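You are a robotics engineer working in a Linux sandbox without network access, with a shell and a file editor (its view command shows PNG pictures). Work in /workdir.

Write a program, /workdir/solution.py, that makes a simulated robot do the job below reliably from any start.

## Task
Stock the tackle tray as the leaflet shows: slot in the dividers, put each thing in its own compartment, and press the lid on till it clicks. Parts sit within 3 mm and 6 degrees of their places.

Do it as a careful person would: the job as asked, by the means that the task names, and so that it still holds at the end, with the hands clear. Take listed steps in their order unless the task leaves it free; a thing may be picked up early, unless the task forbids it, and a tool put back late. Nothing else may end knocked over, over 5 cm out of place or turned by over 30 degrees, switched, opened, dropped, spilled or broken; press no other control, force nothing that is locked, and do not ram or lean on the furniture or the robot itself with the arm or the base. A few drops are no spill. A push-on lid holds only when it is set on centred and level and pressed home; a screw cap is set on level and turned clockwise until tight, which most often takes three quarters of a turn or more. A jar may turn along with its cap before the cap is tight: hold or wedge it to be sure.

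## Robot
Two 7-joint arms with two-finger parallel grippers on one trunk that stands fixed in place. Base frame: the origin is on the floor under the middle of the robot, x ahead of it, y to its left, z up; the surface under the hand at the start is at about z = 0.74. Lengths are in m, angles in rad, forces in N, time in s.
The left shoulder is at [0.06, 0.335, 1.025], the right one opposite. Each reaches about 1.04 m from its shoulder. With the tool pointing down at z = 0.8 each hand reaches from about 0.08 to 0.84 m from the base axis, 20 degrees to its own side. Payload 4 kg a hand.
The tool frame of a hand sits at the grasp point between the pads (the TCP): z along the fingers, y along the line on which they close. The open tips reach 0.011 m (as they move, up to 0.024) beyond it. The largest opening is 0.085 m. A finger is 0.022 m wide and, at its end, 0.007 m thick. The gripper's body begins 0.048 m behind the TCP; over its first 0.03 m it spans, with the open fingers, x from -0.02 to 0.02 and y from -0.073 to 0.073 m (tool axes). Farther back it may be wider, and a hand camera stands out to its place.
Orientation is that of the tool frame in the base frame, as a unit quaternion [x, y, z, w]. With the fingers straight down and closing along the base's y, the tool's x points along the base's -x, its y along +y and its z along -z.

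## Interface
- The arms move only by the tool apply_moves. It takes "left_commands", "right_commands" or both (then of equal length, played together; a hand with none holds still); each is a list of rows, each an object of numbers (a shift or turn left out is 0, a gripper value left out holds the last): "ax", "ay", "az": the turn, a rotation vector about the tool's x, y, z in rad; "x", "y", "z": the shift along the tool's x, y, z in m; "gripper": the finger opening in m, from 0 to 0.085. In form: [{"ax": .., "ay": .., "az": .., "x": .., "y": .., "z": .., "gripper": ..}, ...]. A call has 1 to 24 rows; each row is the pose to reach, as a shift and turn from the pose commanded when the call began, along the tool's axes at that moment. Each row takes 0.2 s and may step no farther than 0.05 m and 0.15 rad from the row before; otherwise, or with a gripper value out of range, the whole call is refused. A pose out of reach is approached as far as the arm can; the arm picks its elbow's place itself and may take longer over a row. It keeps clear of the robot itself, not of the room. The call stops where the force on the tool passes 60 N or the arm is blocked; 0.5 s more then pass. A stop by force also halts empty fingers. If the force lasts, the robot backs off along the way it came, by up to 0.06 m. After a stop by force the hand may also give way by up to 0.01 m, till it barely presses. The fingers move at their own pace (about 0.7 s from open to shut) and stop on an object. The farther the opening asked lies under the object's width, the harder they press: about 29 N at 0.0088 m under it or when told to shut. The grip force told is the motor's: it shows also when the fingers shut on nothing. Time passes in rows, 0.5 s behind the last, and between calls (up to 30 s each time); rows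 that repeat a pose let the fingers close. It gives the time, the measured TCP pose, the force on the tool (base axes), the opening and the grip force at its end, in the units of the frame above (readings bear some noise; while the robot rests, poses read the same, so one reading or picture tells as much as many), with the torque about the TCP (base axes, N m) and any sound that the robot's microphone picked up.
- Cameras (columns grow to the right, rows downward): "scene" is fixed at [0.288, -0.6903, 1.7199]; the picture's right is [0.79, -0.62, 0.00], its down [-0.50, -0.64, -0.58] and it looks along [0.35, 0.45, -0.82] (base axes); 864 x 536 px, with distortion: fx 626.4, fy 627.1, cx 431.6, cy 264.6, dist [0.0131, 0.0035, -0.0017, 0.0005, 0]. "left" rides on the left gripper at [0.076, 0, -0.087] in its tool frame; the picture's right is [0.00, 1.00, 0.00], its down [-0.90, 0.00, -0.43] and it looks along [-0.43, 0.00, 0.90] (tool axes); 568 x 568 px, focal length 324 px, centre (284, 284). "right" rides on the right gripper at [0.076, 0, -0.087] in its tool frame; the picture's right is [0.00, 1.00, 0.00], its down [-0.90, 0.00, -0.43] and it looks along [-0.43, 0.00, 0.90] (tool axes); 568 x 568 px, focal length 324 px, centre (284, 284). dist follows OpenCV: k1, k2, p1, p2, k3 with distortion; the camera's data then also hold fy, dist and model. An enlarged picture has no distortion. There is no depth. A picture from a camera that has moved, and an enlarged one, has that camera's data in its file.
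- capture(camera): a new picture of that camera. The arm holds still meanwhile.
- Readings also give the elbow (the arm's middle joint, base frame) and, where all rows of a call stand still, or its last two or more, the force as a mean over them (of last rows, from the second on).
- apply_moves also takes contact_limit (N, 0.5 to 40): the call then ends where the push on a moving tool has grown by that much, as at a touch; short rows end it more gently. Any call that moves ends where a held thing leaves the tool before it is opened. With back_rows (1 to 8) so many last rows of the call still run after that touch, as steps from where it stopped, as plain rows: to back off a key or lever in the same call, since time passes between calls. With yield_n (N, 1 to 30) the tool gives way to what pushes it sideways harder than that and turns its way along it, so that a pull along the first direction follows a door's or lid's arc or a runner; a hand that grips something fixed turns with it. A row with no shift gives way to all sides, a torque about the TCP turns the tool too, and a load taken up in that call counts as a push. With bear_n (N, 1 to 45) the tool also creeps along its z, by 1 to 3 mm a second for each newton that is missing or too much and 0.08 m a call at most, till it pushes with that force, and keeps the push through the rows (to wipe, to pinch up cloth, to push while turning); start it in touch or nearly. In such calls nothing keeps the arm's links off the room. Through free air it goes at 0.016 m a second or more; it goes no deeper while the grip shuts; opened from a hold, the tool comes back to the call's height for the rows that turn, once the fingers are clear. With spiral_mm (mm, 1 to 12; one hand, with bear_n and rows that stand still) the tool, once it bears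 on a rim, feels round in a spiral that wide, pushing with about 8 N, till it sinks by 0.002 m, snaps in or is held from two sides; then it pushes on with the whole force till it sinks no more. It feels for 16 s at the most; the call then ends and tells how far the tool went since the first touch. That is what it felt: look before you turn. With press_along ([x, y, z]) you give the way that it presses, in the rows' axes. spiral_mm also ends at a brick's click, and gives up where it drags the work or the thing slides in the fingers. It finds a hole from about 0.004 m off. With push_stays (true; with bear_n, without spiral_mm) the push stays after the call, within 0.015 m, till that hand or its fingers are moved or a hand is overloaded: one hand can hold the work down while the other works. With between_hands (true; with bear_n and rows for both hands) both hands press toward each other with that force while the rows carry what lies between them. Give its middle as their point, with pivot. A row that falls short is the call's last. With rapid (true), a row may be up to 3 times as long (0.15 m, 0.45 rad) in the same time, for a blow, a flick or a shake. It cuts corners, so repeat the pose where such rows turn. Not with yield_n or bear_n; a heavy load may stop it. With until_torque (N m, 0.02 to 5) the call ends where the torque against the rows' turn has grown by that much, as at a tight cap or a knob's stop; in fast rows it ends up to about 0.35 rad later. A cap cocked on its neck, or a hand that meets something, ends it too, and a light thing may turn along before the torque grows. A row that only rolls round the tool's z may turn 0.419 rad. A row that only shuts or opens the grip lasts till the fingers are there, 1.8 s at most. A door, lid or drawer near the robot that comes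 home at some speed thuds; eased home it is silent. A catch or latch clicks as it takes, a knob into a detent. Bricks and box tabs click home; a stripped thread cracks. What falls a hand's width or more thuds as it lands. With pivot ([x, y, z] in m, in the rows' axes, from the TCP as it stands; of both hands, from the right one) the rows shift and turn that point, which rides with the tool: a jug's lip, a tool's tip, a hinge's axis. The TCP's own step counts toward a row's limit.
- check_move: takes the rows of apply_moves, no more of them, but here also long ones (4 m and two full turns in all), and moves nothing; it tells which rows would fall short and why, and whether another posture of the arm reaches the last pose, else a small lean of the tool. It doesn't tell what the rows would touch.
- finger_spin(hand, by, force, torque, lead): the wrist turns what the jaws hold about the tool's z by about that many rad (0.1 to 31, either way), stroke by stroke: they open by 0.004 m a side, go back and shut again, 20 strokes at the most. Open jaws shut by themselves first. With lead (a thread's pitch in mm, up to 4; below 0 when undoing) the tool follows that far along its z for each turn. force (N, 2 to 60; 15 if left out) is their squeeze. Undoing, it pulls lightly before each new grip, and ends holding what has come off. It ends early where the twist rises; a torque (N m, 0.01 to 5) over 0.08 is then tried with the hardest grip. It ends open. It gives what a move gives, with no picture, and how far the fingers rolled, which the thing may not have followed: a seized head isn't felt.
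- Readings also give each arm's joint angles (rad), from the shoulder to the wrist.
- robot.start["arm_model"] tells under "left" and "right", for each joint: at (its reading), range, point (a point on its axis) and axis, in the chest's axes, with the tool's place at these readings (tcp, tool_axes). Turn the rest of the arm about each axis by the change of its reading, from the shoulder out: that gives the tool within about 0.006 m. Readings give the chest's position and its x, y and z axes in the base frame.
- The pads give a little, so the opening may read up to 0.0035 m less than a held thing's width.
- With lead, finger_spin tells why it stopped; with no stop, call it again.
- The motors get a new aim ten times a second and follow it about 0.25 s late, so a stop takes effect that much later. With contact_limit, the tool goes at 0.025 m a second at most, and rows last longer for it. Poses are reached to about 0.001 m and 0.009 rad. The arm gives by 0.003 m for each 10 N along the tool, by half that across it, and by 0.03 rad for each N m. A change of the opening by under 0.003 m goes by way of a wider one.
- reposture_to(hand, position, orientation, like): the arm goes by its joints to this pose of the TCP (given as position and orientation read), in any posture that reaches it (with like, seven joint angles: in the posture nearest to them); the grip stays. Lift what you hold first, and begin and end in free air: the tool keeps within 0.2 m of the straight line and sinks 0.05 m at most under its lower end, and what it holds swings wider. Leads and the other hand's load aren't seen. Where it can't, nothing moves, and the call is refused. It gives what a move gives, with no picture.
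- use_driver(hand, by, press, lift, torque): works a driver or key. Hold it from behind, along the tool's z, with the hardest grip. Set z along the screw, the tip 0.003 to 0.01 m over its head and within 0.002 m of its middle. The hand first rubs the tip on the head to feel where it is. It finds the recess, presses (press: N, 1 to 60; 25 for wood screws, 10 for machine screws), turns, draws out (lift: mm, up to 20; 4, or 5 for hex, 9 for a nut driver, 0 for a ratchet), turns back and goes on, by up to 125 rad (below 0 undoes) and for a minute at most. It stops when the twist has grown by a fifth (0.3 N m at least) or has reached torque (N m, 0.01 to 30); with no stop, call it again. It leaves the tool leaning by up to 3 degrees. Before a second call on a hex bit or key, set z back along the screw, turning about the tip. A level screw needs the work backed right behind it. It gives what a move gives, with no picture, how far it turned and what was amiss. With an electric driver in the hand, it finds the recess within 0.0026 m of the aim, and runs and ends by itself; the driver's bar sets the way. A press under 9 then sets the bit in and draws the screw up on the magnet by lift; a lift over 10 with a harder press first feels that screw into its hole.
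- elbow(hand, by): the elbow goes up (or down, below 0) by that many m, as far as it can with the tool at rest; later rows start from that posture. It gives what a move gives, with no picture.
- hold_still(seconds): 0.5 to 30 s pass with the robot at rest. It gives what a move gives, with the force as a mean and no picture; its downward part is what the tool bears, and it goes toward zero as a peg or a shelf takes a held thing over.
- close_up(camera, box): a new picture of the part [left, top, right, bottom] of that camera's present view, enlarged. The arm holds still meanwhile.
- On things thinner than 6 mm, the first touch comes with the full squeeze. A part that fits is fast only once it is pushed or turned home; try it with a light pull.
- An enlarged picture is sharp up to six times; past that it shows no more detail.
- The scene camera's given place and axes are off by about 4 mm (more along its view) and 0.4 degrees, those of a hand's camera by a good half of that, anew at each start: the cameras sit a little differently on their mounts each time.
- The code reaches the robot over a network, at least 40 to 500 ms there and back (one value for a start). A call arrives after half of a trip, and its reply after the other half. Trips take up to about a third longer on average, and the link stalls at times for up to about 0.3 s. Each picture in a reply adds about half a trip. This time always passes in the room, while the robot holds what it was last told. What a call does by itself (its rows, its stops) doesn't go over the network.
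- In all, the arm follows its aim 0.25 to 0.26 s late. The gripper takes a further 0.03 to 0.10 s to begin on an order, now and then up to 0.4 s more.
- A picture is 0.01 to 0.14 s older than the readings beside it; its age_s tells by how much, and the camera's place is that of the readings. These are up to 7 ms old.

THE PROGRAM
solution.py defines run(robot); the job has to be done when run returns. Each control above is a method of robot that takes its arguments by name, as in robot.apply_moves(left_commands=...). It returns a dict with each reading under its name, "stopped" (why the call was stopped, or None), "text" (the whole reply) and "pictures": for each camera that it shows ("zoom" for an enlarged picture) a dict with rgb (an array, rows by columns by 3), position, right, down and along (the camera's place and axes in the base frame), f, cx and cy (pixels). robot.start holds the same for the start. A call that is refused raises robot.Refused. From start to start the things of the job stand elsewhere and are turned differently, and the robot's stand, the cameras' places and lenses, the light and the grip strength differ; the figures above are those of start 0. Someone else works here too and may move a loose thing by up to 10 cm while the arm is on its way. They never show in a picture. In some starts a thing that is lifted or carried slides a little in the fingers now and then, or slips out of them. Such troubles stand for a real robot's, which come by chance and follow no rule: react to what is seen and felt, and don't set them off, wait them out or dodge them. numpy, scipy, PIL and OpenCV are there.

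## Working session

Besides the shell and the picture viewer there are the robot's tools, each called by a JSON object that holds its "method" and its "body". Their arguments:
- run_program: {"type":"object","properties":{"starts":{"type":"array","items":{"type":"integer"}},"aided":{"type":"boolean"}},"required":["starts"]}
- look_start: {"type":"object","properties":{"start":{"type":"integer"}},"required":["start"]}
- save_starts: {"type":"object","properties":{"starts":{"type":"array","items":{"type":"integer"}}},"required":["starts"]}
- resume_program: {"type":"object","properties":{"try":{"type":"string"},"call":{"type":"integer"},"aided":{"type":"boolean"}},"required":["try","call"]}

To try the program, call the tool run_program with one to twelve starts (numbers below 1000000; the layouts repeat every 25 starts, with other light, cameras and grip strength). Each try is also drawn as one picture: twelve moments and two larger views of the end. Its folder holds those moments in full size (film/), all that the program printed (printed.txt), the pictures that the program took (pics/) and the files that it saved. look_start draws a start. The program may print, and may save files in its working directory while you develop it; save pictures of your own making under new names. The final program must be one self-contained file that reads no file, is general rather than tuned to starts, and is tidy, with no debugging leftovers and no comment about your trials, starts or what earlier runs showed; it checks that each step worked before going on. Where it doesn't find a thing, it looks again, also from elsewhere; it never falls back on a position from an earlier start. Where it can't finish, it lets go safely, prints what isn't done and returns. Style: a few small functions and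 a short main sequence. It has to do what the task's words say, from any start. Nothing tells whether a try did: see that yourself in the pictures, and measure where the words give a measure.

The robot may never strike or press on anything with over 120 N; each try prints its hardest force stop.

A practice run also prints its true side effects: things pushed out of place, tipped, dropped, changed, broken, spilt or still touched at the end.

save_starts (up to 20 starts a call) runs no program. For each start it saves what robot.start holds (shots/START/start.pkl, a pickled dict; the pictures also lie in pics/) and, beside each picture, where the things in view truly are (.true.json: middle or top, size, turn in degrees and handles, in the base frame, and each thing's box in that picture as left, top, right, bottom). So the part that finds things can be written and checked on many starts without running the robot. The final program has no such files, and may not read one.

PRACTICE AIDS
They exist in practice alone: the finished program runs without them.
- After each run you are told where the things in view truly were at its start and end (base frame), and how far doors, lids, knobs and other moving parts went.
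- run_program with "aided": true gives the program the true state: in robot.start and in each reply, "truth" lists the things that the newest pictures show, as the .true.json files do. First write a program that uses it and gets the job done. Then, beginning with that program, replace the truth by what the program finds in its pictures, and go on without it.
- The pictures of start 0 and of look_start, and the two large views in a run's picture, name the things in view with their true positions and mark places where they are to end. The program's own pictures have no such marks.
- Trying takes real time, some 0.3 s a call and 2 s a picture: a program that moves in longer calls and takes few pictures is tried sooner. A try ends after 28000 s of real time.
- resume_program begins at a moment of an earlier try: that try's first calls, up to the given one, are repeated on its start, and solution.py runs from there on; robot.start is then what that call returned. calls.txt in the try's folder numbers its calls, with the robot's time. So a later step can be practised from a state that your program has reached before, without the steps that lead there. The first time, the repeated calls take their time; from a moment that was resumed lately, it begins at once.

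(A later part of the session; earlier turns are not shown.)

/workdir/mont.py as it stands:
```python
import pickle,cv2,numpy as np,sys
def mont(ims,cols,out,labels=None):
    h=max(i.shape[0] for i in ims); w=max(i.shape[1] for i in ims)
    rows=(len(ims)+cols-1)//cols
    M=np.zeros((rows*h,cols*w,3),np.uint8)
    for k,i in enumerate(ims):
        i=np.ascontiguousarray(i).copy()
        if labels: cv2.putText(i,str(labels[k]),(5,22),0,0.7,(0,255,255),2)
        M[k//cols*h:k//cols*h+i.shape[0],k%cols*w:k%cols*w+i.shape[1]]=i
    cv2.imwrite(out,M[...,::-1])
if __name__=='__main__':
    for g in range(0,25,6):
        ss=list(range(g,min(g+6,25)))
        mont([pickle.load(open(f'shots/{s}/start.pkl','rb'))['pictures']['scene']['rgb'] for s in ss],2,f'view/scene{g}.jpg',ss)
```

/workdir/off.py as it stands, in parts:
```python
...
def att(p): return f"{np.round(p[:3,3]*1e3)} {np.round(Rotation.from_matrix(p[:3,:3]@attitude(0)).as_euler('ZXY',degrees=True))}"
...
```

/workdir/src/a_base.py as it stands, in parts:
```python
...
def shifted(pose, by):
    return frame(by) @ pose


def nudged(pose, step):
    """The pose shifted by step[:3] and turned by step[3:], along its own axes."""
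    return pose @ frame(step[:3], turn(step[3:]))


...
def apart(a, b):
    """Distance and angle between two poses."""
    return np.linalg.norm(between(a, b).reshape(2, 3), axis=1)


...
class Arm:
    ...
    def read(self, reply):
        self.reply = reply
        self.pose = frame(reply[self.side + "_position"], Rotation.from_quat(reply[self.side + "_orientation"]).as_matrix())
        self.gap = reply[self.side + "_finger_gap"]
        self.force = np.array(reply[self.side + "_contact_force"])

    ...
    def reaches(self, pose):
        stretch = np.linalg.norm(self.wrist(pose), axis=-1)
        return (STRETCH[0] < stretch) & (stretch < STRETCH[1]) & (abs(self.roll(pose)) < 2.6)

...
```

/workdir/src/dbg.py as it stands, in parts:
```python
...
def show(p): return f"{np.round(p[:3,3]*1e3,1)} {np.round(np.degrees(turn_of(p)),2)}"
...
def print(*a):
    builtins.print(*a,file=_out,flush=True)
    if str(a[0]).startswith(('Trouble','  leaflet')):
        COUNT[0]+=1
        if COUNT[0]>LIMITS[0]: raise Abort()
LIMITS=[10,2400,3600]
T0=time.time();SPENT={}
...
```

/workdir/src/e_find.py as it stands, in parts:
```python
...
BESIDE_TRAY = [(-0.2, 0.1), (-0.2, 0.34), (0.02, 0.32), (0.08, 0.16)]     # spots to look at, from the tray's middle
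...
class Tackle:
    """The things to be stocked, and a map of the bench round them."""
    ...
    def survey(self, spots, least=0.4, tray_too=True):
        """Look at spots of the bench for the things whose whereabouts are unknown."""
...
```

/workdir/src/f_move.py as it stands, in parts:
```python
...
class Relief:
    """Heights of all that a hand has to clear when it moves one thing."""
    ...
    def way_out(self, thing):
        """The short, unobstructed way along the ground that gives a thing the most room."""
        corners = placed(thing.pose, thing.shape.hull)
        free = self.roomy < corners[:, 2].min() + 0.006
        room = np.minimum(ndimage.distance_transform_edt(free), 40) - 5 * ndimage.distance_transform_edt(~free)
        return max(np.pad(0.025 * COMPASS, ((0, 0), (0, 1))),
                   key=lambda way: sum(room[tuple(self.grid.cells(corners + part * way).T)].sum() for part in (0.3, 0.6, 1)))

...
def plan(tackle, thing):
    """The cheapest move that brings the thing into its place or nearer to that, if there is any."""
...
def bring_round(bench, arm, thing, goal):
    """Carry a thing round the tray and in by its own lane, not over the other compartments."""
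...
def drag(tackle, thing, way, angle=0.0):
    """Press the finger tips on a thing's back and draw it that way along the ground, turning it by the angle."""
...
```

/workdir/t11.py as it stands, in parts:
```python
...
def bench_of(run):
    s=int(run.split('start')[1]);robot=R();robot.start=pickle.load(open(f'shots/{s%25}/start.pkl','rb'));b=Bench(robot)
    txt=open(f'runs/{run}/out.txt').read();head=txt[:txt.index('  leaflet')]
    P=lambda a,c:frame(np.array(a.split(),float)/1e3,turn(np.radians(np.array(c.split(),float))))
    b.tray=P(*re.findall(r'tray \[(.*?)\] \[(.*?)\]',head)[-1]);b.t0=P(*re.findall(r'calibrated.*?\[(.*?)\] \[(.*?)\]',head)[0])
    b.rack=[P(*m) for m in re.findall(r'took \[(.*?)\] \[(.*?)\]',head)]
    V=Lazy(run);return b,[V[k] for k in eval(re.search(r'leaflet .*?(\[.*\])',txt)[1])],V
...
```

```bash
cd /workdir && cat src/e_find.py src/g_lid.py
```

```text
# ---------------------------------------------------------------- finding the tackle

BESIDE_TRAY = [(-0.2, 0.1), (-0.2, 0.34), (0.02, 0.32), (0.08, 0.16)]     # spots to look at, from the tray's middle
ELSEWHERE = [(0.14, 0.42), (-0.1, 0.5), (0, -0.06), (-0.18, -0.14)]


@dataclass(eq=False)
class Thing:
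    name: str
    shape: Shape
    colour: str
    lane: int
    span: tuple                   # the slots between which its compartment lies
    pose: np.ndarray = None       # where it was last seen or put
    moves: int = 0
    corrections: int = 0
    doubted: bool = False         # whether the last look before gripping it missed it
    waits: bool = False           # whether it is left until its neighbours are out of the way
    done: bool = False

    @property
    def compartment(self):
        """The corners of its compartment, in the tray's frame."""
        ends = np.clip(SLOT * np.array(self.span) + (0.001, -0.001), WALL - TRAY_HALF[1], TRAY_HALF[1] - WALL)
        return box(((WALL - LANE) / 2, ends[0], FLOOR - RIM), ((LANE - WALL) / 2, ends[1], FLOOR - RIM)) + self.lane * LANE * X

    @property
    def place(self):
        """Its pose in the tray's frame: in the middle of its compartment, head to the left."""
        return frame(self.compartment.mean(0) - self.shape.hull[:, 2].min() * Z, turn(np.pi / 2 * Z))

    @property
    def grip(self):
        """The point at which the fingers take it; a pot is taken by whichever end is up."""
        return placed(self.pose, self.shape.grip * (self.pose[2, 2] if self.shape is POT else 1))

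    def houses(self, tray, pose):
        return (abs(between(tray, pose)[:2] - self.place[:2, 3]) < np.ptp(self.compartment, axis=0)[:2] / 2).all()

    def covers(self, point):
        if self.pose is None:
            return False
        rim = cv2.convexHull(np.float32(placed(self.pose, self.shape.hull)[:, :2]))
        return cv2.pointPolygonTest(rim, point[:2].tolist(), True) > -0.006

    def error(self, tray):
        """How far it is shifted and turned from its place."""
        shift, angle = between(tray @ self.place, self.pose).reshape(2, 3)
        return np.linalg.norm([shift * [1, 1, 0], swing(Z, self.pose[:3, 2]) if self.shape.round else angle], axis=1)


def leaflet():
    return [Thing("blue minnow", MINNOW, "blue", 1, (0, 3)), Thing("pink minnow", MINNOW, "pink", 1, (-3, 0)),
            Thing("red crankbait", CRANKBAIT, "red", 0, (1, 3)), Thing("yellow crankbait", CRANKBAIT, "yellow", 0, (-1, 1)),
            Thing("green crankbait", CRANKBAIT, "green", 0, (-3, -1)),
            Thing("first bobber", BOBBER, "red", -1, (2, 3)), Thing("second bobber", BOBBER, "red", -1, (1, 2)),
            Thing("first sinker", SINKER, "lead", -1, (0, 1)), Thing("second sinker", SINKER, "lead", -1, (-1, 0)),
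            Thing("split shot pot", POT, "lead", -1, (-2, -1)), Thing("swivel pot", POT, "blue", -1, (-3, -2))]


def sightings(view, grid, where, shape, colour):
    """Likely poses of one kind of thing in a wide view, each with its merit. Pots and bobbers are white underneath."""
    points, size, spots = grid.points(MAT + 0.008), 0.3 * shape.width / grid.cell, []
    for paint, most in ((colour, 6), ("white", 2))[:1 + (shape is POT or shape is BOBBER)]:
        likeness = sample(paint_map(view.rgb, paint, 1), view.project(points))
        response = (cv2.GaussianBlur(likeness, (0, 0), size) - cv2.GaussianBlur(likeness, (0, 0), 2.5 * size)) * view.shows(points)
        peaks = np.argwhere(where & (response > 0.12) & (response == ndimage.maximum_filter(response, int(0.04 / grid.cell))))
        spots += sorted(map(tuple, peaks), key=lambda peak: -response[peak])[:most]
    found = [search_lying([view], shape, colour, points[spot], rounds=12) for spot in spots]
    return [(agreement.mean(), pose) for pose, agreement in found]


class Tackle:
    """The things to be stocked, and a map of the bench round them."""

    def __init__(self, bench):
        self.bench, self.things, self.mistaken = bench, leaflet(), []
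        self.origin = bench.tray[:3, 3] * [1, 1, 0]
        self.grid = Grid(self.origin + 0.1 * Y, np.array([0.36, 0.56]))
        self.mat, self.wood = np.zeros((2, *self.grid.shape), np.uint8)     # where they were seen bare
        self.ground = self.clutter = None

    def survey(self, spots, least=0.4, tray_too=True):
        """Look at spots of the bench for the things whose whereabouts are unknown."""
        views = []
        for x, y in spots:
            arm, point = self.bench.left if y > 0.02 else self.bench.right, self.origin + (x, y, MAT)
            self.bench.make_way(arm, point)
            arm.face(point, 0.32, slant=-0.2)
            views.append(arm.snap())
        self.map_ground(views)
        extent = morph(self.mat, cv2.MORPH_DILATE, 100) | morph(self.wood, cv2.MORPH_DILATE, 50)
        tray = self.grid.fill(np.zeros_like(extent), placed(self.bench.tray, 1.15 * TRAY_RIM), 1)
        self.assign(views, [extent > tray] + [tray > 0] * tray_too, least)
        self.clutter[morph(self.heights(self.things), cv2.MORPH_DILATE, 25) > 0] = 0

    def seek(self, thing):
        """Look for a thing round where it was last, then all over the bench."""
        last, thing.pose = thing.pose, None
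        if last is not None:
            self.mistaken.append((thing.shape, last))
            self.survey([last[:2, 3] - self.origin[:2]], least=0.55)
        if thing.pose is None:
            self.survey(CHANCE.normal(BESIDE_TRAY + ELSEWHERE, 0.02))

    def map_ground(self, views):
        """Chart the table, the mat, the rack and the leaflet; whatever else hides wood or mat is clutter."""
        grid = self.grid
        for view, (paint, bare, z) in itertools.product(views, (("mat", self.mat, MAT), ("wood", self.wood, TABLE))):
            likeness = paint_map(view.rgb, paint, 0) - sum(paint_map(view.rgb, other, 1) for other in ("green", "yellow", "red"))
            seen = (sample(likeness, view.project(grid.points(z))) > 0.5) & view.shows(grid.points(z))
            bare |= morph(seen.astype(np.uint8), cv2.MORPH_OPEN, 15)
        points, pieces = grid.points(TABLE), ndimage.label(self.mat)[0]
        self.ground = grid.fill(np.float32(points[..., 2]), points[pieces == np.bincount(pieces[pieces > 0]).argmax()], MAT)
        self.clutter = morph(1 - np.where(self.ground > (TABLE + MAT) / 2, self.mat, self.wood), cv2.MORPH_OPEN, 7)
        for pose in self.bench.rack:
            grid.fill(self.ground, placed(pose, HOLDER), MAT + 0.012)
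        large = points[morph(self.clutter, cv2.MORPH_OPEN, 70) > 0] - self.origin
        behind = large[(large[:, 0] > 0.125) & (large[:, 0] < 0.26) & (abs(large[:, 1] - 0.22) < 0.12)]
        foot_x = behind[:, 0].min(initial=0.26)
        left_y = behind[behind[:, 0] < foot_x + 0.05, 1].max(initial=0.1) + 0.005
        for step in range(8):     # the leaflet leans back
            grid.fill(self.ground, self.origin + box((foot_x + 0.012 * step, -0.3, 0), (0.36, left_y, 0)), RIM + 0.033 * step)
        print('  leaflet',foot_x,left_y,[v.n for v in views])

    def heights(self, things):
        heights = np.zeros(self.grid.shape, np.float32)
        for corners in (placed(thing.pose, thing.shape.hull) for thing in things if thing.pose is not None):
            self.grid.fill(heights, corners, corners[:, 2].max())
        return heights

    def assign(self, views, regions, least):
        """Give each lost thing the best sighting that no other thing accounts for."""
        leads = [(merit - self.doubt(thing, pose), pose, thing)
                 for thing, view, region in itertools.product(self.things, views, regions) if thing.pose is None
                 for merit, pose in sightings(view, self.grid, region, thing.shape, thing.colour)]
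        for merit, pose, thing in sorted(leads, key=lambda lead: -lead[0]):
            if merit > least and thing.pose is None and not any(other.covers(pose[:3, 3]) for other in self.things):
                thing.pose = pose
                print('  sighted',thing.name,round(merit,2),show(pose))

    def doubt(self, thing, pose):
        refuted = sum(shape is thing.shape and apart(pose, old)[0] < 0.02 for shape, old in self.mistaken)
        return 0.08 * (refuted + self.bench.in_tray(pose))

    def ground_under(self, thing):
        """The lowest and the highest ground on which the thing may be lying."""
        if self.bench.in_tray(thing.pose):
            return FLOOR, FLOOR
        heights = self.ground[tuple(self.grid.cells(placed(thing.pose, thing.shape.hull + 0.006 * unit(thing.shape.hull))).T)]
        return min(heights.min(), MAT), min(heights.max(), MAT + 0.012)

    def inspect(self, thing):
        """Measure a thing's pose in two close views; tells whether it is there."""
        point, views = thing.pose[:3, 3], []
        arm, inside = self.bench.arm_for(point), self.bench.in_tray(thing.pose)
        twists = np.array([1.57, -1.57]) - bearing(point - arm.shoulder) if inside else np.array([1.9, -1.9])
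        for twist in sorted(twists, key=lambda twist: -twist * arm.roll(arm.aim)):
            arm.face(point, 0.19, twist, -0.27 if inside else -0.35)
            views.append(arm.snap(point, np.ptp(thing.shape.hull, axis=0).max() + 0.08))
        pose, agreement = search_lying(views, thing.shape, thing.colour, point, self.ground_under(thing))
        if agreement.mean() < 0.75:       # it may have come to rest on top of something
            perched = search_lying(views, thing.shape, thing.colour, point, (MAT, RIM))
            if perched[1].mean() > agreement.mean() + 0.1:
                pose, agreement = perched
        print('  inspect',arm.side,[v.n for v in views],show(pose),'tilt',round(tilt(pose)),'moved',(pose-thing.pose)[:3,3]*1e3,agreement.ravel());note('inspect',thing.name,views,pose)
        if agreement.mean() < 0.52 or agreement[:, 1].mean() < 0.66:
            return False
        thing.pose = pose
        if inside:
            self.bench.tray = self.bench.refit_tray(*views)
            for twin in self.things:
                if twin.shape is thing.shape and twin.colour == thing.colour and not twin.done and twin.houses(self.bench.tray, pose):
                    thing.span, twin.span = twin.span, thing.span
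        return True


# ---------------------------------------------------------------- the lid
# Its frame lies in the middle of the underside of its skirt, with y along the handle.

LID_HALF, LID_TOP, HANDLE_TOP = np.array([0.0944, 0.1394]), 0.0098, 0.028
LID_CORNERS = np.c_[LID_HALF * [(1, 1), (-1, 1), (-1, -1), (1, -1)], [LID_TOP] * 4]
LID_FRAME = along_lines([(0.98 * a + 0.02 * b, 0.02 * a + 0.98 * b) for a, b in zip(LID_CORNERS, np.roll(LID_CORNERS, 1, 0))], 0.004)
LID = box((*-LID_HALF - 0.0013, 0), (*LID_HALF + 0.0013, LID_TOP))
LID_PLACE = frame(-0.007 * Z)
HANDLE = along_lines([[(x, -0.03, HANDLE_TOP), (x, 0.03, HANDLE_TOP)] for x in (-0.003, 0, 0.003)], 0.004)


def navy(rgb):
    """How much bluer than the mat and the wood each pixel is."""
    red, green, blue = np.moveaxis(rgb, -1, 0)
    return np.maximum(100 * (blue - np.maximum(red, 0.5 * (red + green))) / (cv2.blur(green, (15, 15)) + 15), 0)


def match_lid(view, pose, reach):
    return match_strips(view, navy(view.rgb), pose, LID_FRAME, 0.0026, reach, 1.0)


def match_lid_outline(view, pose, reach):
    return match_outline(view, navy(view.rgb), pose, LID, reach, 1.0)


def fit_lid(views, pose):
    leeway = [0.007] * 3 + [0.05] * 3
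    pose, count = fit_pose(match_lid, views, pose, leeway, (0.01, 0.005, 0.002))
    print('  lid',[v.n for v in views],show(pose),count)
    if count < 50:
        raise Trouble("the lid is not where it was")
    return fit_pose(match_lid_outline, views, pose, leeway, (0.003, 0.001))[0]


def spot_lid(view, z):
    grid = Grid(view.pose[:3, 3], 0.4, 0.002)
    points = grid.points(z + LID_TOP)
    response = np.minimum(sample(navy(view.rgb), view.project(points)) / 20, 1) * view.shows(points)
    response = cv2.morphologyEx(response, cv2.MORPH_TOPHAT, np.ones((13, 13)))
    return find_pattern(grid, response, z, np.r_[LID_FRAME[0], HANDLE[0]], np.radians(np.arange(-90, 90, 1.5)))


def find_lid(bench):
    arm = bench.right
    for x, y in ((-0.1, -0.36), (-0.05, -0.1), (-0.1, -0.55), (0.05, -0.4)):
        arm.face(placed(bench.tray, (x, y, 0)), 0.34, slant=-0.2)
        view = arm.snap()
        pose, score = max((spot_lid(view, z) for z in np.linspace(MAT, RIM, 3)), key=lambda found: found[1])
        print('  spot lid',show(pose),score)
        if score > 0.25:
            views = []
            for twist in (1.2, -1.2):
                arm.face(pose[:3, 3], 0.28, twist, -0.35)
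                views.append(arm.snap())
            return fit_lid(views, pose)
    raise Trouble("the lid was not found")


def take_lid(bench):
    """Pinch the lid's handle; gives the tool's pose in the lid's frame."""
    arm, hold = bench.right, pinch(0.0135 * Z, attitude(-np.pi / 2), 0.014)
    pose = find_lid(bench)
    grasp = min((nudged(pose @ hold, [0, 0, 0, 0, 0, half]) for half in (0, np.pi)), key=lambda grasp: abs(arm.roll(grasp)))
    arm.travel(shifted(grasp, 0.025 * Z), gap=0.04)
    arm.home_in(shifted(grasp, 0.025 * Z))
    view = arm.snap()
    print('  handle',np.median(sample(navy(view.rgb), view.project(placed(pose, HANDLE[0])))))
    if np.median(sample(navy(view.rgb), view.project(placed(pose, HANDLE[0])))) < 12:
        raise Trouble("the lid has moved")
    arm.take(grasp, 0.014)
    return hold


def set_lid_on(bench, hold):
    """Lower the lid, centred and level, until its skirt is round the rim."""
    arm = bench.right
    arm.travel(bench.tray @ frame(0.03 * Z) @ hold)
    for aside in 0.0012 * np.array([0 * X, 0 * X, Y, -Y, X, -X]):
        arm.move(bench.tray @ frame(0.012 * Z) @ hold, pace=0.005)
        expected = arm.pose @ np.linalg.inv(hold)
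        hold = np.linalg.inv(fit_lid(bench.two_views(arm, expected[:3, 3], 0.3), expected)) @ arm.pose
        print('  in hand',between(expected,arm.pose @ np.linalg.inv(hold))*1e3)
        above = bench.tray @ frame(aside + 0.005 * Z) @ hold
        arm.home_in(above, 0.0004)
        arm.feel(above, shifted(above, -0.02 * Z), limit=5, pace=0.001)
        print('  set',(arm.pose - bench.tray @ hold)[:3, 3]*1e3,extra(arm))
        if (arm.pose - bench.tray @ hold)[2, 3] < -0.0045:
            return
    raise Trouble("the lid does not go over the rim")


def close_lid(bench):
    arm = bench.right
    print('lid')
    bench.watch(arm.other)
    set_lid_on(bench, take_lid(bench))
    for force in (22, 30, 38):
        arm.feel(shifted(arm.aim, -0.02 * Z), limit=force, pace=0.001)
        print('  press',force,arm.pose[:3,3]*1e3,extra(arm))
        if clicked := any(sound in arm.reply["text"] for sound in ("snap", "click")):
            break
    arm.release(0.04)
    pose = fit_lid(bench.two_views(arm, bench.tray[:3, 3], 0.3), bench.tray @ LID_PLACE)
    print('  end',between(bench.tray @ LID_PLACE,pose)*1e3)
    if not clicked or (apart(pose, bench.tray @ LID_PLACE) > TOLERANCE).any():
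        raise Trouble("the lid has not clicked home")
```

```bash
cd /workdir && cat src/f_move.py
```

```text
# ---------------------------------------------------------------- moving the tackle

LANE_GAP = 0.028                  # the widest opening at which the fingers go freely into a lane
ALLEY = TRAY_HALF + 0.028         # how far from the tray's middle things are carried round it


class Relief:
    """Heights of all that a hand has to clear when it moves one thing."""

    def __init__(self, tackle, thing):
        tray, self.grid = tackle.bench.tray, tackle.grid
        ground = self.grid.fill(tackle.ground.copy(), placed(tray, TRAY_RIM), RIM)
        for other in tackle.things:
            if other is thing or other.houses(tray, thing.pose):
                self.grid.fill(ground, placed(tray, other.compartment), FLOOR)
        for ribs in placed(tray, RIBS):
            self.grid.fill(ground, ribs, RIM)
        self.solid = np.maximum(ground, tackle.heights(set(tackle.things) - {thing}))
        self.roomy = morph(np.maximum(self.solid, tackle.clutter * np.float32(MAT + 0.012)), cv2.MORPH_DILATE, 11)

    def overlap(self, poses, gap):
        """How far the hand would have to rise to clear what is solid, and to have room to spare."""
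        boxes = np.array(hand_boxes(gap))
        points = np.unique(((boxes[:, None] + boxes[:, :, None]) / 2).reshape(-1, 3).round(4), axis=0)
        points = points @ poses[:, :3, :3].transpose(0, 2, 1) + poses[:, None, :3, 3]
        cells = tuple(np.moveaxis(self.grid.cells(points), -1, 0))
        return [np.maximum((heights[cells] - points[..., 2]).max(1) + 0.0012, 0) for heights in (self.solid, self.roomy)]

    def way_out(self, thing):
        """The short, unobstructed way along the ground that gives a thing the most room."""
        corners = placed(thing.pose, thing.shape.hull)
        free = self.roomy < corners[:, 2].min() + 0.006
        room = np.minimum(ndimage.distance_transform_edt(free), 40) - 5 * ndimage.distance_transform_edt(~free)
        return max(np.pad(0.025 * COMPASS, ((0, 0), (0, 1))),
                   key=lambda way: sum(room[tuple(self.grid.cells(corners + part * way).T)].sum() for part in (0.3, 0.6, 1)))

    def free_spot(self):
        """A point of the mat with room round it, in reach of both arms."""
        points = self.grid.points(MAT)
        room = ndimage.distance_transform_edt(abs(self.roomy - MAT) < 0.001) * self.grid.cell
        stretch = np.max([np.linalg.norm((points - shoulder)[..., :2], axis=2) for shoulder in SHOULDER.values()], axis=0)
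        merit = np.minimum(room, 0.07) - 0.02 * stretch - 2 * np.maximum(stretch - 0.68, 0)
        return points[np.unravel_index(merit.argmax(), merit.shape)]


@dataclass
class Move:
    cost: float
    arm: Arm
    gap: float
    pick: np.ndarray
    put: np.ndarray


def attitudes(heading):
    """Tool axes for headings all round, with every lean across and along the fingers."""
    angles = itertools.product(heading + np.arange(24) * np.pi / 12, np.linspace(-0.45, 0.45, 19), np.linspace(-1, 1, 21))
    return Rotation.from_euler("ZXY", list(angles)).as_matrix() @ attitude(0)


def awkwardness(poses):
    return 2 * poses[:, 2, 0] ** 2 + 5 * poses[:, 2, 1] ** 2


def grasps(arm, relief, shape, point, axes, gap):
    """The tool poses that can straddle a shape's grip point, raised clear of what lies around, and their costs."""
    poses = pinch(point + shape.depth * axes[:, :, 2], axes, gap)
    poses = poses[arm.serves(poses)]
    lift, roomy = relief.overlap(poses, gap)
    poses[:, 2, 3] += lift
    loss = (lift[:, None] * abs(poses[:, 2, :3]) / [0.01, 0.003, shape.depth]).max(1)      # of the pads' hold on the point
    costs = 5 * loss ** 2 + np.minimum(roomy - lift, 0.015) / 0.006 + awkwardness(poses) + 0.02 * arm.roll(poses) ** 2
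    return poses[loss < 0.9], costs[loss < 0.9]


def picks(bench, arm, relief, thing):
    """The ways for an arm to take a thing: tool poses, costs and openings, cheapest first."""
    shape, point, found = thing.shape, thing.grip, []
    axis, gaps = thing.pose[:3, 2 if shape.round else 0], shape.width + np.array([0.014, 0.008, 0.004])
    if bench.in_tray(thing.pose):
        aside = between(bench.tray, frame(point))[0]
        point = point + np.clip(LANE * round(aside / LANE) - aside, -0.002, 0.002) * bench.tray[:3, 0]
        gaps[2] = min(gaps[2], max(LANE_GAP, shape.opening - 0.002))
    axes = attitudes(bearing(axis if abs(axis[2]) < 0.998 else bench.tray[:, 0]))
    for gap in gaps:
        spare = max(gap - shape.width, 0.004)
        square = abs(axes[:, :, 1] @ axis) < (0.065 if shape.round else 40 * spare - 0.09)
        poses, costs = grasps(arm, relief, shape, point, axes[square], gap)
        costs += 0.008 / spare + 12 * abs(poses[:, :3, 1] @ axis) + 0.3 * thing.moves * CHANCE.random(len(costs))
        found.append((poses, costs, np.full(len(costs), gap)))
    poses, costs, gaps = map(np.concatenate, zip(*found))
    best = np.argsort(costs)[:1500]
    return poses[best], costs[best], gaps[best]


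def moves_into_tray(arm, relief, thing, place, poses, costs, gaps):
    """The best ways to lay the thing straight into its place, the fingers closing across the lane."""
    holds = np.linalg.inv(thing.pose) @ poses
    for side in (1, -1):
        spin = wrap(side * np.pi / 2 - bearing(holds[:, :, 1]))
        puts = place @ frame(axes=turn(spin[:, None] * Z)) @ holds
        fits = arm.serves(puts) & (relief.overlap(puts, min(thing.shape.opening, 0.024))[0] < 0.003)
        total = costs + 10 * awkwardness(puts) + 0.5 * (puts[:, 1, 0] * arm.shoulder[1] < 0)
        total = np.where(fits & (thing.shape.round | (abs(spin) < 0.07)), total, np.inf)
        best = total.argmin()
        yield Move(total[best], arm, gaps[best], poses[best], puts[best])


def moves_onto_mat(arm, relief, thing, spot, poses, costs, gaps):
    """The best way to lay the thing on the free spot, as near to right way up as one move can bring it."""
    shape = thing.shape
    point = spot + (shape.grip[2] - shape.hull[:, 2].min()) * Z
    puts, put_costs = grasps(arm, relief, shape, point, attitudes(0), shape.width + 0.006)
    held = np.linalg.inv(poses) @ thing.pose
    ahead, aside, up = (held[:, :3, k] @ puts[:, 2, :3].T for k in range(3))
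    if shape.round:
        amiss = 15 * np.arctan2(np.hypot(ahead, aside), up)
    else:
        pitch = np.arctan2(abs(ahead), np.hypot(aside, up))
        amiss = 15 * np.arctan2(abs(aside), up) + 300 * np.ptp(shape.hull[:, 0]) * pitch + 1 - held[:, :3, 0] @ puts[:, 1, :3].T
    total = costs[:, None] + put_costs + amiss + 2 * (thing.moves + 1)
    if total.size:
        pick, put = np.unravel_index(total.argmin(), total.shape)
        rise = max(MAT - foot(shape, puts[put] @ held[pick]), -0.003)
        yield Move(total.min(), arm, gaps[pick], poses[pick], shifted(puts[put], rise * Z))


def plan(tackle, thing):
    """The cheapest move that brings the thing into its place or nearer to that, if there is any."""
    bench, relief, moves = tackle.bench, Relief(tackle, thing), []
    spot = relief.free_spot()
    for arm in (bench.left, bench.right):
        ways = picks(bench, arm, relief, thing)
        if len(ways[0]):
            moves += moves_into_tray(arm, relief, thing, bench.tray @ thing.place, *ways)
            moves += moves_onto_mat(arm, relief, thing, spot, *ways)
    print('  plan',[(m.arm.side[0],round(float(m.cost),1)) for m in moves],'spot',spot)
    return min((move for move in moves if move.cost < np.inf), key=lambda move: move.cost, default=None)


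def track(views, thing, expected, leeway):
    """The thing's pose near the expected one, and how well it agrees with the views."""
    def prior(poses):
        steps = np.linalg.inv(expected) @ poses
        steps = np.c_[steps[:, :3, 3], Rotation.from_matrix(steps[:, :3, :3]).as_rotvec()] / leeway
        return 0.03 * np.log1p(steps ** 2).sum(1)

    poses = np.r_[expected[None], jiggled(expected[None], 2 * np.array(leeway), 300)]
    pose, agreement = search(views, thing.shape, thing.colour, poses, leeway, prior, 20)
    print('  track',[v.n for v in views],between(expected,pose)*[1e3,1e3,1e3,57.3,57.3,57.3],agreement.ravel());note('track',thing.name,views,pose)
    return pose, agreement.mean()


def pick_up(bench, thing, move):
    """Take the thing, after a last look from just above it; gives its pose in the tool's frame."""
    arm, inside = move.arm, bench.in_tray(thing.pose)
    bench.make_way(arm, thing.pose[:3, 3])
    hover = nudged(move.pick, [0, 0, -0.045 if inside else -0.03, 0, 0, 0])
    arm.travel(hover, gap=move.gap)
    arm.home_in(hover)
    if not inside:
        pose, agreement = track([arm.snap()], thing, thing.pose, [0.002] * 3 + [0.03] * 3)
        if (agreement < 0.35 or apart(pose, thing.pose)[0] > 0.004) and not thing.doubted:
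            thing.doubted = True
            raise Trouble(f"the {thing.name} has moved")
    thing.doubted = False
    arm.take(move.pick, thing.shape.width)
    print('  took',round(arm.gap*1e3,1),between(move.pick,arm.pose)*1e3,arm.force)
    return centred(np.linalg.inv(arm.pose) @ thing.pose)


def centred(held):
    """The pads draw what they hold to the middle between them."""
    return shifted(held, -held[1, 3] * Y)


def aim_at_place(bench, thing, move, held):
    """Measure how the thing sits in the fingers; gives the tool pose that lays it in its place."""
    arm = move.arm
    views = bench.two_views(arm, (arm.pose @ held)[:3, 3], 0.15)
    pose, _ = track(views, thing, arm.pose @ held, [0.003] * 3 + [0.06] * 3)
    held, place = centred(np.linalg.inv(arm.pose) @ pose), bench.tray @ thing.place
    laid = move.put @ held
    amiss = swing(laid[:3, 2], Z) if thing.shape.round else turn_of(place @ np.linalg.inv(laid))
    put = move.put @ frame(axes=turn(np.clip(amiss @ move.put[:3, :3], [-0.02, -0.2, -0.1], [0.02, 0.2, 0.1])))
    put = shifted(put, (place - put @ held)[:3, 3])
    if thing.shape is POT:        # the fingers cannot follow it down, so it drops the last bit
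        put[2, 3] = RIM + tip_length(arm.gap) - 0.004
    return put


def bring_round(bench, arm, thing, goal):
    """Carry a thing round the tray and in by its own lane, not over the other compartments."""
    start, (x, y) = arm.aim, between(bench.tray, arm.aim)[:2]
    if thing.lane < 0:
        corners = [(-ALLEY[0], ALLEY[1])] * int(x > -ALLEY[0] and y > TRAY_HALF[1]) + [(-ALLEY[0], thing.place[1, 3])]
    else:
        corners = [(-ALLEY[0], ALLEY[1])] * int(x < 0 and y < TRAY_HALF[1]) + [(thing.place[0, 3], ALLEY[1])]
    if bench.in_tray(start) or x > -TRAY_HALF[0] and y < TRAY_HALF[1]:
        return arm.travel(goal)
    points = np.r_[start[None, :3, 3], placed(bench.tray, np.pad(corners, ((0, 0), (0, 1)))), goal[None, :3, 3]] * [1, 1, 0]
    run = np.r_[0, np.cumsum(np.linalg.norm(np.diff(points, axis=0), axis=1))]
    angles = arm.angles(start) + np.outer(np.minimum(run / run[-2], 1), arm.angles(goal) - arm.angles(start))
    arm.move(*[frame(point + (TRAVEL - 0.015) * Z, attitude(angle[0], angle[1:])) for point, angle in zip(points, angles)], goal)


def lay_in_tray(bench, thing, move, held):
    arm = move.arm
    bring_round(bench, arm, thing, shifted(move.put, 0.052 * Z))
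    for _ in range(3):
        put = aim_at_place(bench, thing, move, held)
        arm.move(shifted(put, 0.045 * Z), pace=0.005)
        arm.home_in(shifted(put, 0.045 * Z), 0.0005)
        if arm.feel(shifted(put, 0.004 * Z), limit=2.5, pace=0.003):
            arm.home_in(shifted(put, 0.004 * Z))
            arm.feel(shifted(put, -0.002 * Z), limit=2.5, pace=0.002)
        print('  laid',(arm.pose-put)[:3,3]*1e3,arm.force,round(arm.gap*1e3,1),extra(arm))
        if (arm.pose - put)[2, 3] < 0.006:
            thing.pose = bench.tray @ thing.place
            return arm.release(thing.shape.opening)
        arm.move(shifted(arm.aim, (put[2, 3] + 0.052 - arm.aim[2, 3]) * Z), pace=0.008)
    raise Trouble(f"the {thing.name} does not go down into its compartment")


def lay_on_mat(bench, thing, move, held):
    arm = move.arm
    bench.make_way(arm, move.put[:3, 3])
    arm.travel(shifted(move.put, 0.02 * Z))
    reached = arm.feel(shifted(move.put, -0.008 * Z), limit=2, pace=0.003)
    print('  staged',reached,(arm.pose-move.put)[:3,3]*1e3,arm.force,round(arm.gap*1e3,1),extra(arm))
    if (arm.pose - move.put)[2, 3] > 0.01:
        raise Trouble("something lies in the way on the mat")
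    thing.pose = arm.pose @ held
    arm.release(thing.shape.width + 0.008)


def carry(bench, thing, move):
    held = pick_up(bench, thing, move)
    try:
        (lay_in_tray if bench.in_tray(move.put) else lay_on_mat)(bench, thing, move, held)
    except Slip:
        thing.pose = move.arm.pose @ held
        thing.pose[2, 3] = MAT + 0.01
        raise


def drag(tackle, thing, way, angle=0.0):
    """Press the finger tips on a thing's back and draw it that way along the ground, turning it by the angle."""
    shape, arm, relief, ways = thing.shape, tackle.bench.arm_for(thing.grip), Relief(tackle, thing), []
    top = np.r_[thing.grip[:2], placed(thing.pose, shape.hull)[:, 2].max()]
    way = way + (turn(angle * Z) - np.eye(3)) @ (top - thing.pose[:3, 3])
    axis = np.cross(Z, unit(way)) if shape.round else thing.pose[:3, 0]
    axes = attitudes(bearing(tackle.bench.tray[:, 0] if shape.round else axis))
    for gap, offset in [(share * shape.width, 0) for share in (0.7, 0.5, 0.3)] + [(0, offset) for offset in (0, 0.003, 0.006)]:
        poses = pinch(top + offset * unit(way), axes, gap)
        poses = poses[arm.serves(poses) & (abs(poses[:, 2, 1]) < 0.25)]
        costs = 1000 * relief.overlap(poses, gap)[0] + 10 * awkwardness(poses) + 3 * abs(poses[:, :3, 1] @ axis) + 100 * (offset - gap)
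        ways += zip(costs + 0.02 * arm.roll(poses) ** 2, itertools.repeat(gap), poses)
    if not ways:
        raise Trouble(f"the {thing.name} is out of reach")
    cost, gap, pose = min(ways, key=lambda way: way[0])
    arm.travel(shifted(pose, 0.025 * Z), gap=gap)
    arm.home_in(shifted(pose, 0.025 * Z))
    arm.feel(shifted(pose, -0.012 * Z), limit=2, pace=0.002)
    print('  drag',arm.side,round(cost,1),gap,att(pose),way*1e3,round(np.degrees(angle),1),(arm.pose-pose)[:3,3]*1e3,arm.force)
    with suppress(Slip):          # the robot may take the thing for one that it holds
        if (arm.pose - pose)[2, 3] < 0.006:
            goal = shifted(spun(arm.pose, angle), way - 0.0005 * Z)
            arm.move(shifted(arm.pose, -0.0005 * Z), goal, pace=0.003)
            arm.home_in(goal)
            print('  dragged',(arm.pose-goal)[:3,3]*1e3,arm.force)
        arm.move(shifted(arm.aim, 0.04 * Z), pace=0.008, rest=0)


def advance(tackle, thing, patience):
    """Look at a thing and make one move with it, unless it is in its place or a move costs more than the patience."""
    bench = tackle.bench
    if thing.pose is None or not tackle.inspect(thing):
        return tackle.seek(thing)
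    host = next((other for other in tackle.things if other.houses(bench.tray, thing.pose)), None)
    error, place = thing.error(bench.tray), bench.tray @ (host or thing).place
    if host is thing: print('  error',round(error[0]*1e3,1),round(np.degrees(error[1]),1),between(place,thing.pose)*[1e3,1e3,1e3,57.3,57.3,57.3])
    if host is thing and ((error < 0.85 * TOLERANCE).all() or thing.corrections > 4):
        thing.done = True
        return
    thing.corrections += host is thing
    move = plan(tackle, thing)
    thing.waits = not bench.in_tray(thing.pose) and (move.cost if move else np.inf) > patience
    if thing.waits:
        return
    thing.moves += 1
    lies_flat = host is thing and thing.pose[2, 2] > np.cos(0.85 * TOLERANCE[1]) and error[1] < np.pi / 2
    if move and (thing.shape is SINKER or not lies_flat):
        print('  move',move.arm.side,round(move.cost,1),round(move.gap,3),'pick',att(move.pick),'put',att(move.put))
        carry(bench, thing, move)
    elif host:
        askew = 0 if thing.shape.round else wrap(2 * (bearing(place[:, 0]) - bearing(thing.pose[:, 0]))) / 2
        drag(tackle, thing, (place - thing.pose)[:3, 3] * [1, 1, 0], askew)
    else:
        drag(tackle, thing, Relief(tackle, thing).way_out(thing))


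def stow(tackle, thing, patience):
    """Work on one thing until it is in its place or had better wait for more room."""
    thing.waits = False
    for spent in range(10):
        if thing.done or thing.waits:
            return
        print(thing.name,patience,spent,'t',round(max(tackle.bench.left.reply['t'],tackle.bench.right.reply['t'])),clock())
        tackle.bench.attempt(advance, tackle, thing, patience - 2 * spent, tries=1)


def stock(tackle):
    """Bring the things into their places, the easy ones first. After any mishap, look them all over again."""
    bench = tackle.bench
    if not bench.attempt(tackle.survey, BESIDE_TRAY, 0.4, False):
        return
    for _ in range(3):
        mishaps = bench.mishaps
        for thing in tackle.things:
            thing.done = False
        for patience, thing in itertools.product((10, 25, np.inf), reversed(tackle.things)):
            stow(tackle, thing, patience)
        if bench.mishaps == mishaps:
            return
```

```bash
cd /workdir && cat off.py t11.py t12.py lg.sh mk.sh; nproc; free -g
```

```text
import glob,sys,os
def load_src(*names):
    return ''.join(open(f'/workdir/src/{n}.py').read() for n in names)
exec(''.join(open(f).read() for f in sorted(glob.glob('/workdir/src/[a-h]_*.py'))))
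import pickle,time
from mont import mont
np.set_printoptions(suppress=True,linewidth=200,precision=2)
def show(p): return f"{np.round(p[:3,3]*1e3,1)} {np.round(np.degrees(turn_of(p)),1)}"
def load(run):
    LOG,M=pickle.load(open(f'{run}/log.pkl','rb'));V=[]
    for tag,d,k in LOG:
        v=View.__new__(View);v.__dict__.update(d);v.raw=cv2.imdecode(d['raw'],1);v.rgb=v.raw.astype(np.float32)/d['cast'];V.append(v)
        if 'free' not in d:
            v.free=np.ones(v.rgb.shape[:2],np.uint8);v.free[max(0,int(v.centre[1]+.6*v.focal)):]=0;v.hide(placed(v.tool,hand_boxes(v.gap)[:6]));v.free=cv2.erode(v.free,np.ones((int(v.focal/80)+3,)*2),borderValue=0)
        else: v.free=cv2.imdecode(d['free'],0)
    return V,M
def u8(a): return np.ascontiguousarray(np.clip(a,0,255).astype(np.uint8))
def gam(v): return u8(255*(np.clip(v.rgb,0,255)/255)**.7)
def dots(im,px,c=(0,255,255),r=1):
    for p in px: cv2.circle(im,tuple(np.round(np.clip(p,-99,9999)*16).astype(int).tolist()),int(r*16),c,-1,cv2.LINE_AA,4)
def cont(im,m,c=(0,255,255)): cv2.drawContours(im,cv2.findContours((m>0).astype(np.uint8),cv2.RETR_LIST,1)[0],-1,c,1)
def small(im,n=400): return cv2.resize(im,(n,n*im.shape[0]//im.shape[1]),interpolation=cv2.INTER_AREA)
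def kind(name):
    sh={'minnow':MINNOW,'crankbait':CRANKBAIT,'bobber':BOBBER,'sinker':SINKER}[name.split()[1]]
    return sh,{'round':'red','bell':'lead'}.get(name.split()[0],name.split()[0])
def draw(v,sh,p,n=200,zoom=True):
    im=gam(v);dots(im,v.project(placed(p,outline(v,p,sh.hull,60 if v.focal>400 else 16)[0])),r=v.focal/1000)
    for paint,S,w in sh.patches:
        if w>1.5 and v.focal>400:
            vis=(S[:,3:]@p[:3,:3].T)@(v.pose[:3,3]-p[:3,3])>0;dots(im,v.project(placed(p,S[vis,:3]))[::2],(255,0,255),1)
    if zoom:
        h=int((np.ptp(sh.hull,axis=0).max()/2+.012)*v.focal/np.linalg.norm(v.pose[:3,3]-p[:3,3]))
        im=cv2.getRectSubPix(im,(2*h,2*h),tuple(np.clip(v.project(p[:3,3]),0,567).tolist()))
    return small(im,n)
def tilt(p): return np.degrees(np.arccos(np.clip(p[2,2],-1,1)))
TH={t.name:t for t in leaflet()}
def note(*a):pass
def att(p): return f"{np.round(p[:3,3]*1e3)} {np.round(Rotation.from_matrix(p[:3,:3]@attitude(0)).as_euler('ZXY',degrees=True))}"
class Lazy:
    def __init__(s,run):
        run=glob.glob(f'/workdir/runs/{run}*')[0] if '/' not in run else run
        s.LOG,s.N=pickle.load(open(f'{run}/log.pkl','rb'))
    def __getitem__(s,k):
        d=s.LOG[k][1];v=View.__new__(View);v.__dict__.update(d);v.raw=cv2.imdecode(d['raw'],1);v.rgb=v.raw.astype(np.float32)/d['cast'];v.free=cv2.imdecode(d['free'],0);v.grey=v.rgb.mean(2);return v
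    def note(s,k): return next((n for n in s.N if k in n[2]),None)
from off import *
import re
class R: pass
def bench_of(run):
    s=int(run.split('start')[1]);robot=R();robot.start=pickle.load(open(f'shots/{s%25}/start.pkl','rb'));b=Bench(robot)
    txt=open(f'runs/{run}/out.txt').read();head=txt[:txt.index('  leaflet')]
    P=lambda a,c:frame(np.array(a.split(),float)/1e3,turn(np.radians(np.array(c.split(),float))))
    b.tray=P(*re.findall(r'tray \[(.*?)\] \[(.*?)\]',head)[-1]);b.t0=P(*re.findall(r'calibrated.*?\[(.*?)\] \[(.*?)\]',head)[0])
    b.rack=[P(*m) for m in re.findall(r'took \[(.*?)\] \[(.*?)\]',head)]
    V=Lazy(run);return b,[V[k] for k in eval(re.search(r'leaflet .*?(\[.*\])',txt)[1])],V
if __name__=='__main__':
  ims=[]
  for run in sorted(glob.glob('runs/016*')):
    b,views,V=bench_of(run[5:]);T=Tackle(b);T.map_ground(views)
    im=u8(np.dstack([T.wood*200,T.mat*200,T.clutter*255]));dots(im,T.grid.cells(placed(b.t0,[(.17,.2,0),(.17,0,0),(.26,.2,0)]))[:,::-1],(255,255,255),6);cont(im,T.ground>.78,(255,255,0));ims.append(small(im[400:,380:860][::-1,::-1],300))
  mont(ims,4,'view/a.jpg')
from t11 import *
import off,io,contextlib
for run in sys.argv[1:]:
    b,views,V=bench_of(run);T=Tackle(b);t0=time.time();it=iter(views)
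    for a in (b.left,b.right): a.face=lambda *a,**k:None;a.snap=lambda *a:next(it)
    b.make_way=lambda *a:None
    with contextlib.redirect_stdout(io.StringIO()) as o: T.survey(BESIDE_TRAY,.4,False)
    print(run,round(time.time()-t0),'s',min(float(m) for m in re.findall(r' (0\.\d+) \[ *\d+\.',o.getvalue())))
    for th in T.things:
        n=next((n for n in V.N if n[0]=='inspect' and TH[n[1]].shape is th.shape and TH[n[1]].colour==th.colour and apart(n[3],th.pose)[0]<.02),None)
        if n: th.pose=n[3]
        with contextlib.redirect_stdout(io.StringIO()): m=plan(T,th)
        if not n or not m or m.cost>5: print('  ',th.name,'' if n else 'rough',round(tilt(th.pose)),*((m.arm.side,round(m.cost,1),round(m.gap,3),att(m.pick),att(m.put)) if m else (None,th.pose[:3,3],Relief(T,th).way_out(th))))
#!/bin/bash
# lg.sh run  -> compact log
cat runs/$1/out.txt | grep -v "sighted\|  plan" | sed 's/ wall .*//; s/  */ /g; s/\[ /[/g; s/ \]/]/g; s/\. / /g; s/\.\]/]/g' | cut -c1-170
#!/bin/bash
cd /workdir; cat src/[a-h]_*.py src/dbg.py src/x_$1.py > solution.py; python -m py_compile solution.py
2
               total        used        free      shared  buff/cache   available
Mem:               3           0           3           0           0           3
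Swap:              0           0           0
```

```bash
cd /workdir && cat > t13.py <<'EOF'
from t11 import *
import off,io,contextlib
off.extra=lambda a:''
run='016_start35'
b,views,V=bench_of(run);T=Tackle(b);it=iter(views)
def play(self,poses,gap=None,**o):
    last=self.aim
    for p in poses:
        d=apart(last,p);assert d[0]<.05 and d[1]<.15,d;last=p
    if VERB: print('   play',self.side,len(poses),gap,o,att(poses[-1]),bool(self.reaches(np.array(poses)).all()))
    self.aim=self.pose=poses[-1]
    if gap is not None:self.gap=gap
    return True
VERB=False
Arm.play=play
for a in (b.left,b.right): a.snap=lambda *a:next(it)
with contextlib.redirect_stdout(io.StringIO()) as o: T.survey(BESIDE_TRAY,.4,False)
for th in T.things:
    with contextlib.redirect_stdout(io.StringIO()): m=plan(T,th)
    print(th.name,att(m.pick),Relief(T,th).way_out(th)*1e3)
    m.arm.aim=m.arm.pose=m.pick;VERB=True
    bring_round(b,m.arm,th,shifted(m.put,.052*Z));VERB=False
    th.pose=nudged(b.tray@th.place,[.003,.003,0,0,0,.15]);drag(T,th,(b.tray@th.place-th.pose)[:3,3],0 if th.shape.round else -.15)
EOF
python t13.py
```

```text
Traceback (most recent call last):
  File "/workdir/t13.py", line 20, in <module>
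    print(th.name,att(m.pick),Relief(T,th).way_out(th)*1e3)
                      ^^^^^^
AttributeError: 'NoneType' object has no attribute 'pick'
```

```bash
cd /workdir && python - <<'EOF'
s=open('t13.py').read()
s=s.replace("""for th in T.things:
    with""","""for th in T.things:
    n=next((n for n in V.N if n[0]=='inspect' and TH[n[1]].shape is th.shape and TH[n[1]].colour==th.colour and apart(n[3],th.pose)[0]<.02),None)
    print(show(th.pose),n and show(n[3]))
    if n: th.pose=n[3]
    with""")
open('t13.py','w').write(s)
EOF
python t13.py
```

```text
[727.5  95.9 749.8] [   1.    -3.  -124.2] [726.3  98.  759.2] [   1.3   -1.8 -124.5]
blue minnow [723.  95. 776.] [56. -3.  0.] [-25.   0.   0.]
   play left 27 None {} [512.  75. 827.] [-90.   0.   0.] True
  drag right -1.3 0.0133 [691. -56. 795.] [99.  0.  0.] [ 3.62 -2.93  0.  ] -8.6 [  0.   0. -12.] [ 0.2  0.5 -0.4]
  dragged [0. 0. 0.] [ 0.2  0.5 -0.4]
[520.1 297.2 762.4] [ -9.4  -6.4 -89.8] [520.3 302.4 752.2] [-11.3  -9.1 -88.1]
pink minnow [520. 302. 769.] [92.  0. 11.] [ 0. 25.  0.]
   play left 33 None {} [512.  75. 827.] [-90.  -3.   0.] False
  drag right -1.3 0.0133 [ 692. -191.  795.] [99.  0.  0.] [ 3.62 -2.93  0.  ] -8.6 [  0.   0. -12.] [ 0.2  0.5 -0.4]
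  dragged [0. 0. 0.] [ 0.2  0.5 -0.4]
[733.1 261.4 758.9] [ -2.1  -2.1 -63.2] [733.1 260.2 759.3] [  0.1  -2.8 -64.3]
red crankbait [738. 248. 778.] [-64.   3.   0.] [-17.68 -17.68   0.  ]
   play left 26 None {} [634. -26. 833.] [90.  1.  2.] True
  drag right -1.8 0.0182 [629. -24. 796.] [99.  0.  0.] [ 5.04 -2.81  0.  ] -8.6 [  0.   0. -12.] [ 0.2  0.5 -0.4]
  dragged [0. 0. 0.] [ 0.2  0.5 -0.4]
[424.7  36.8 755.1] [-6.1  2.6  1.1] [425.2  33.4 760. ] [-1.9 -0.3 -1.2]
yellow crankbait [439.  34. 779.] [179.   3.   0.] [ 9.57 23.1   0.  ]
   play right 41 None {} [ 634. -117.  834.] [-90.   1.  -0.] True
  drag right -1.8 0.0182 [ 629. -114.  796.] [99.  0.  0.] [ 5.04 -2.81  0.  ] -8.6 [  0.   0. -12.] [ 0.2  0.5 -0.4]
  dragged [0. 0. 0.] [ 0.2  0.5 -0.4]
[415.  288.  751.3] [-1.3  0.5 15.7] [416.1 288.5 748.3] [ 0.1  0.2 15.2]
green crankbait [428. 295. 769.] [ 15. -11.   0.] [17.68 17.68  0.  ]
   play left 19 None {} [496.  82. 832.] [ 90. -11.   0.] True
  drag right -1.8 0.0182 [ 630. -204.  796.] [99.  0.  0.] [ 5.04 -2.81  0.  ] -8.6 [  0.   0. -12.] [ 0.2  0.5 -0.4]
  dragged [0. 0. 0.] [ 0.2  0.5 -0.4]
[609.9 300.9 753.5] [-118.2   23.1   -2.2] [610.5 300.7 753.3] [-114.6   -8.8  -21.2]
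first bobber [613. 314. 764.] [-102.    0.  -52.] [ 0. 25.  0.]
   play left 30 None {} [512.  85. 828.] [15.  0. 46.] False
  drag right -1.2 0.0203 [570. -15. 807.] [60.  0.  0.] [ 3.02 -2.98  0.  ] 0.0 [  0.   0. -12.] [ 0.2  0.5 -0.4]
  dragged [0. 0. 0.] [ 0.2  0.5 -0.4]
[575.2 130.1 757. ] [   1.6   -1.9 -164. ] [571.4 131.  763.9] [-0.8  0.7 27.5]
second bobber [571. 131. 781.] [60.  0.  0.] [-20.79  13.89   0.  ]
   play right 25 None {} [573. -63. 837.] [-90.   0.  -1.] True
  drag right -1.2 0.0203 [570. -60. 807.] [60.  0.  0.] [ 3.02 -2.98  0.  ] 0.0 [  0.   0. -12.] [ 0.2  0.5 -0.4]
  dragged [0. 0. 0.] [ 0.2  0.5 -0.4]
[626.1  99.6 753.6] [  -9.8    7.7 -134.8] [621.4 101.2 761.1] [ -0.1   0.5 -14.1]
first sinker [621. 101. 775.] [0. 0. 0.] [25.  0.  0.]
   play left 18 None {} [ 574. -109.  830.] [90.  0. -1.] True
  drag right -1.0 0.01025 [ 571. -105.  802.] [45.  0.  0.] [ 3.02 -2.98  0.  ] 0.0 [  0.   0. -12.] [ 0.2  0.5 -0.4]
  dragged [0. 0. 0.] [ 0.2  0.5 -0.4]
[390.5 -98.5 752.1] [-16.8 -28.9  84.9] [389.7 -99.  749.9] [ 98.6 -57.9 -57.4]
second sinker [ 380. -102.  765.] [-163.    0.   46.] [ 4.88 24.52  0.  ]
   play left 32 None {} [485.  82. 822.] [ -0.   0. -57.] True
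  drag right -1.0 0.01025 [ 571. -150.  802.] [45.  0.  0.] [ 3.02 -2.98  0.  ] 0.0 [  0.   0. -12.] [ 0.2  0.5 -0.4]
  dragged [0. 0. 0.] [ 0.2  0.5 -0.4]
[810.1 144.1 754.7] [  5.3 -19.5 -55.1] [808.7 143.4 750.5] [-0.1  0.1 25.5]
split shot pot [805. 147. 777.] [135.   0.  17.] [25.  0.  0.]
   play left 62 None {} [ 574. -193.  844.] [90. -0. 17.] False
  drag right -1.0 0.0099 [ 571. -195.  800.] [45.  0.  0.] [ 3.02 -2.98  0.  ] 0.0 [  0.   0. -12.] [ 0.2  0.5 -0.4]
  dragged [0. 0. 0.] [ 0.2  0.5 -0.4]
[612.8 198.2 755. ] [ 16.   18.  117.4] [618.7 197.7 761.2] [  0.2  -0.  -58.9]
swivel pot [615. 194. 788.] [ 45.   0. -17.] [25.  0.  0.]
   play right 27 None {} [ 575. -238.  844.] [-90.  -0. -17.] True
  drag right -1.0 0.0099 [ 572. -240.  800.] [45.  0.  0.] [ 3.02 -2.98  0.  ] 0.0 [  0.   0. -12.] [ 0.2  0.5 -0.4]
  dragged [0. 0. 0.] [ 0.2  0.5 -0.4]
```

```bash
cd /workdir && sed -i 's/LIMITS=\[10,2400,3600\]/LIMITS=[12,3000,4200]/' src/dbg.py && ./mk.sh full
```

```text
(no output)
```

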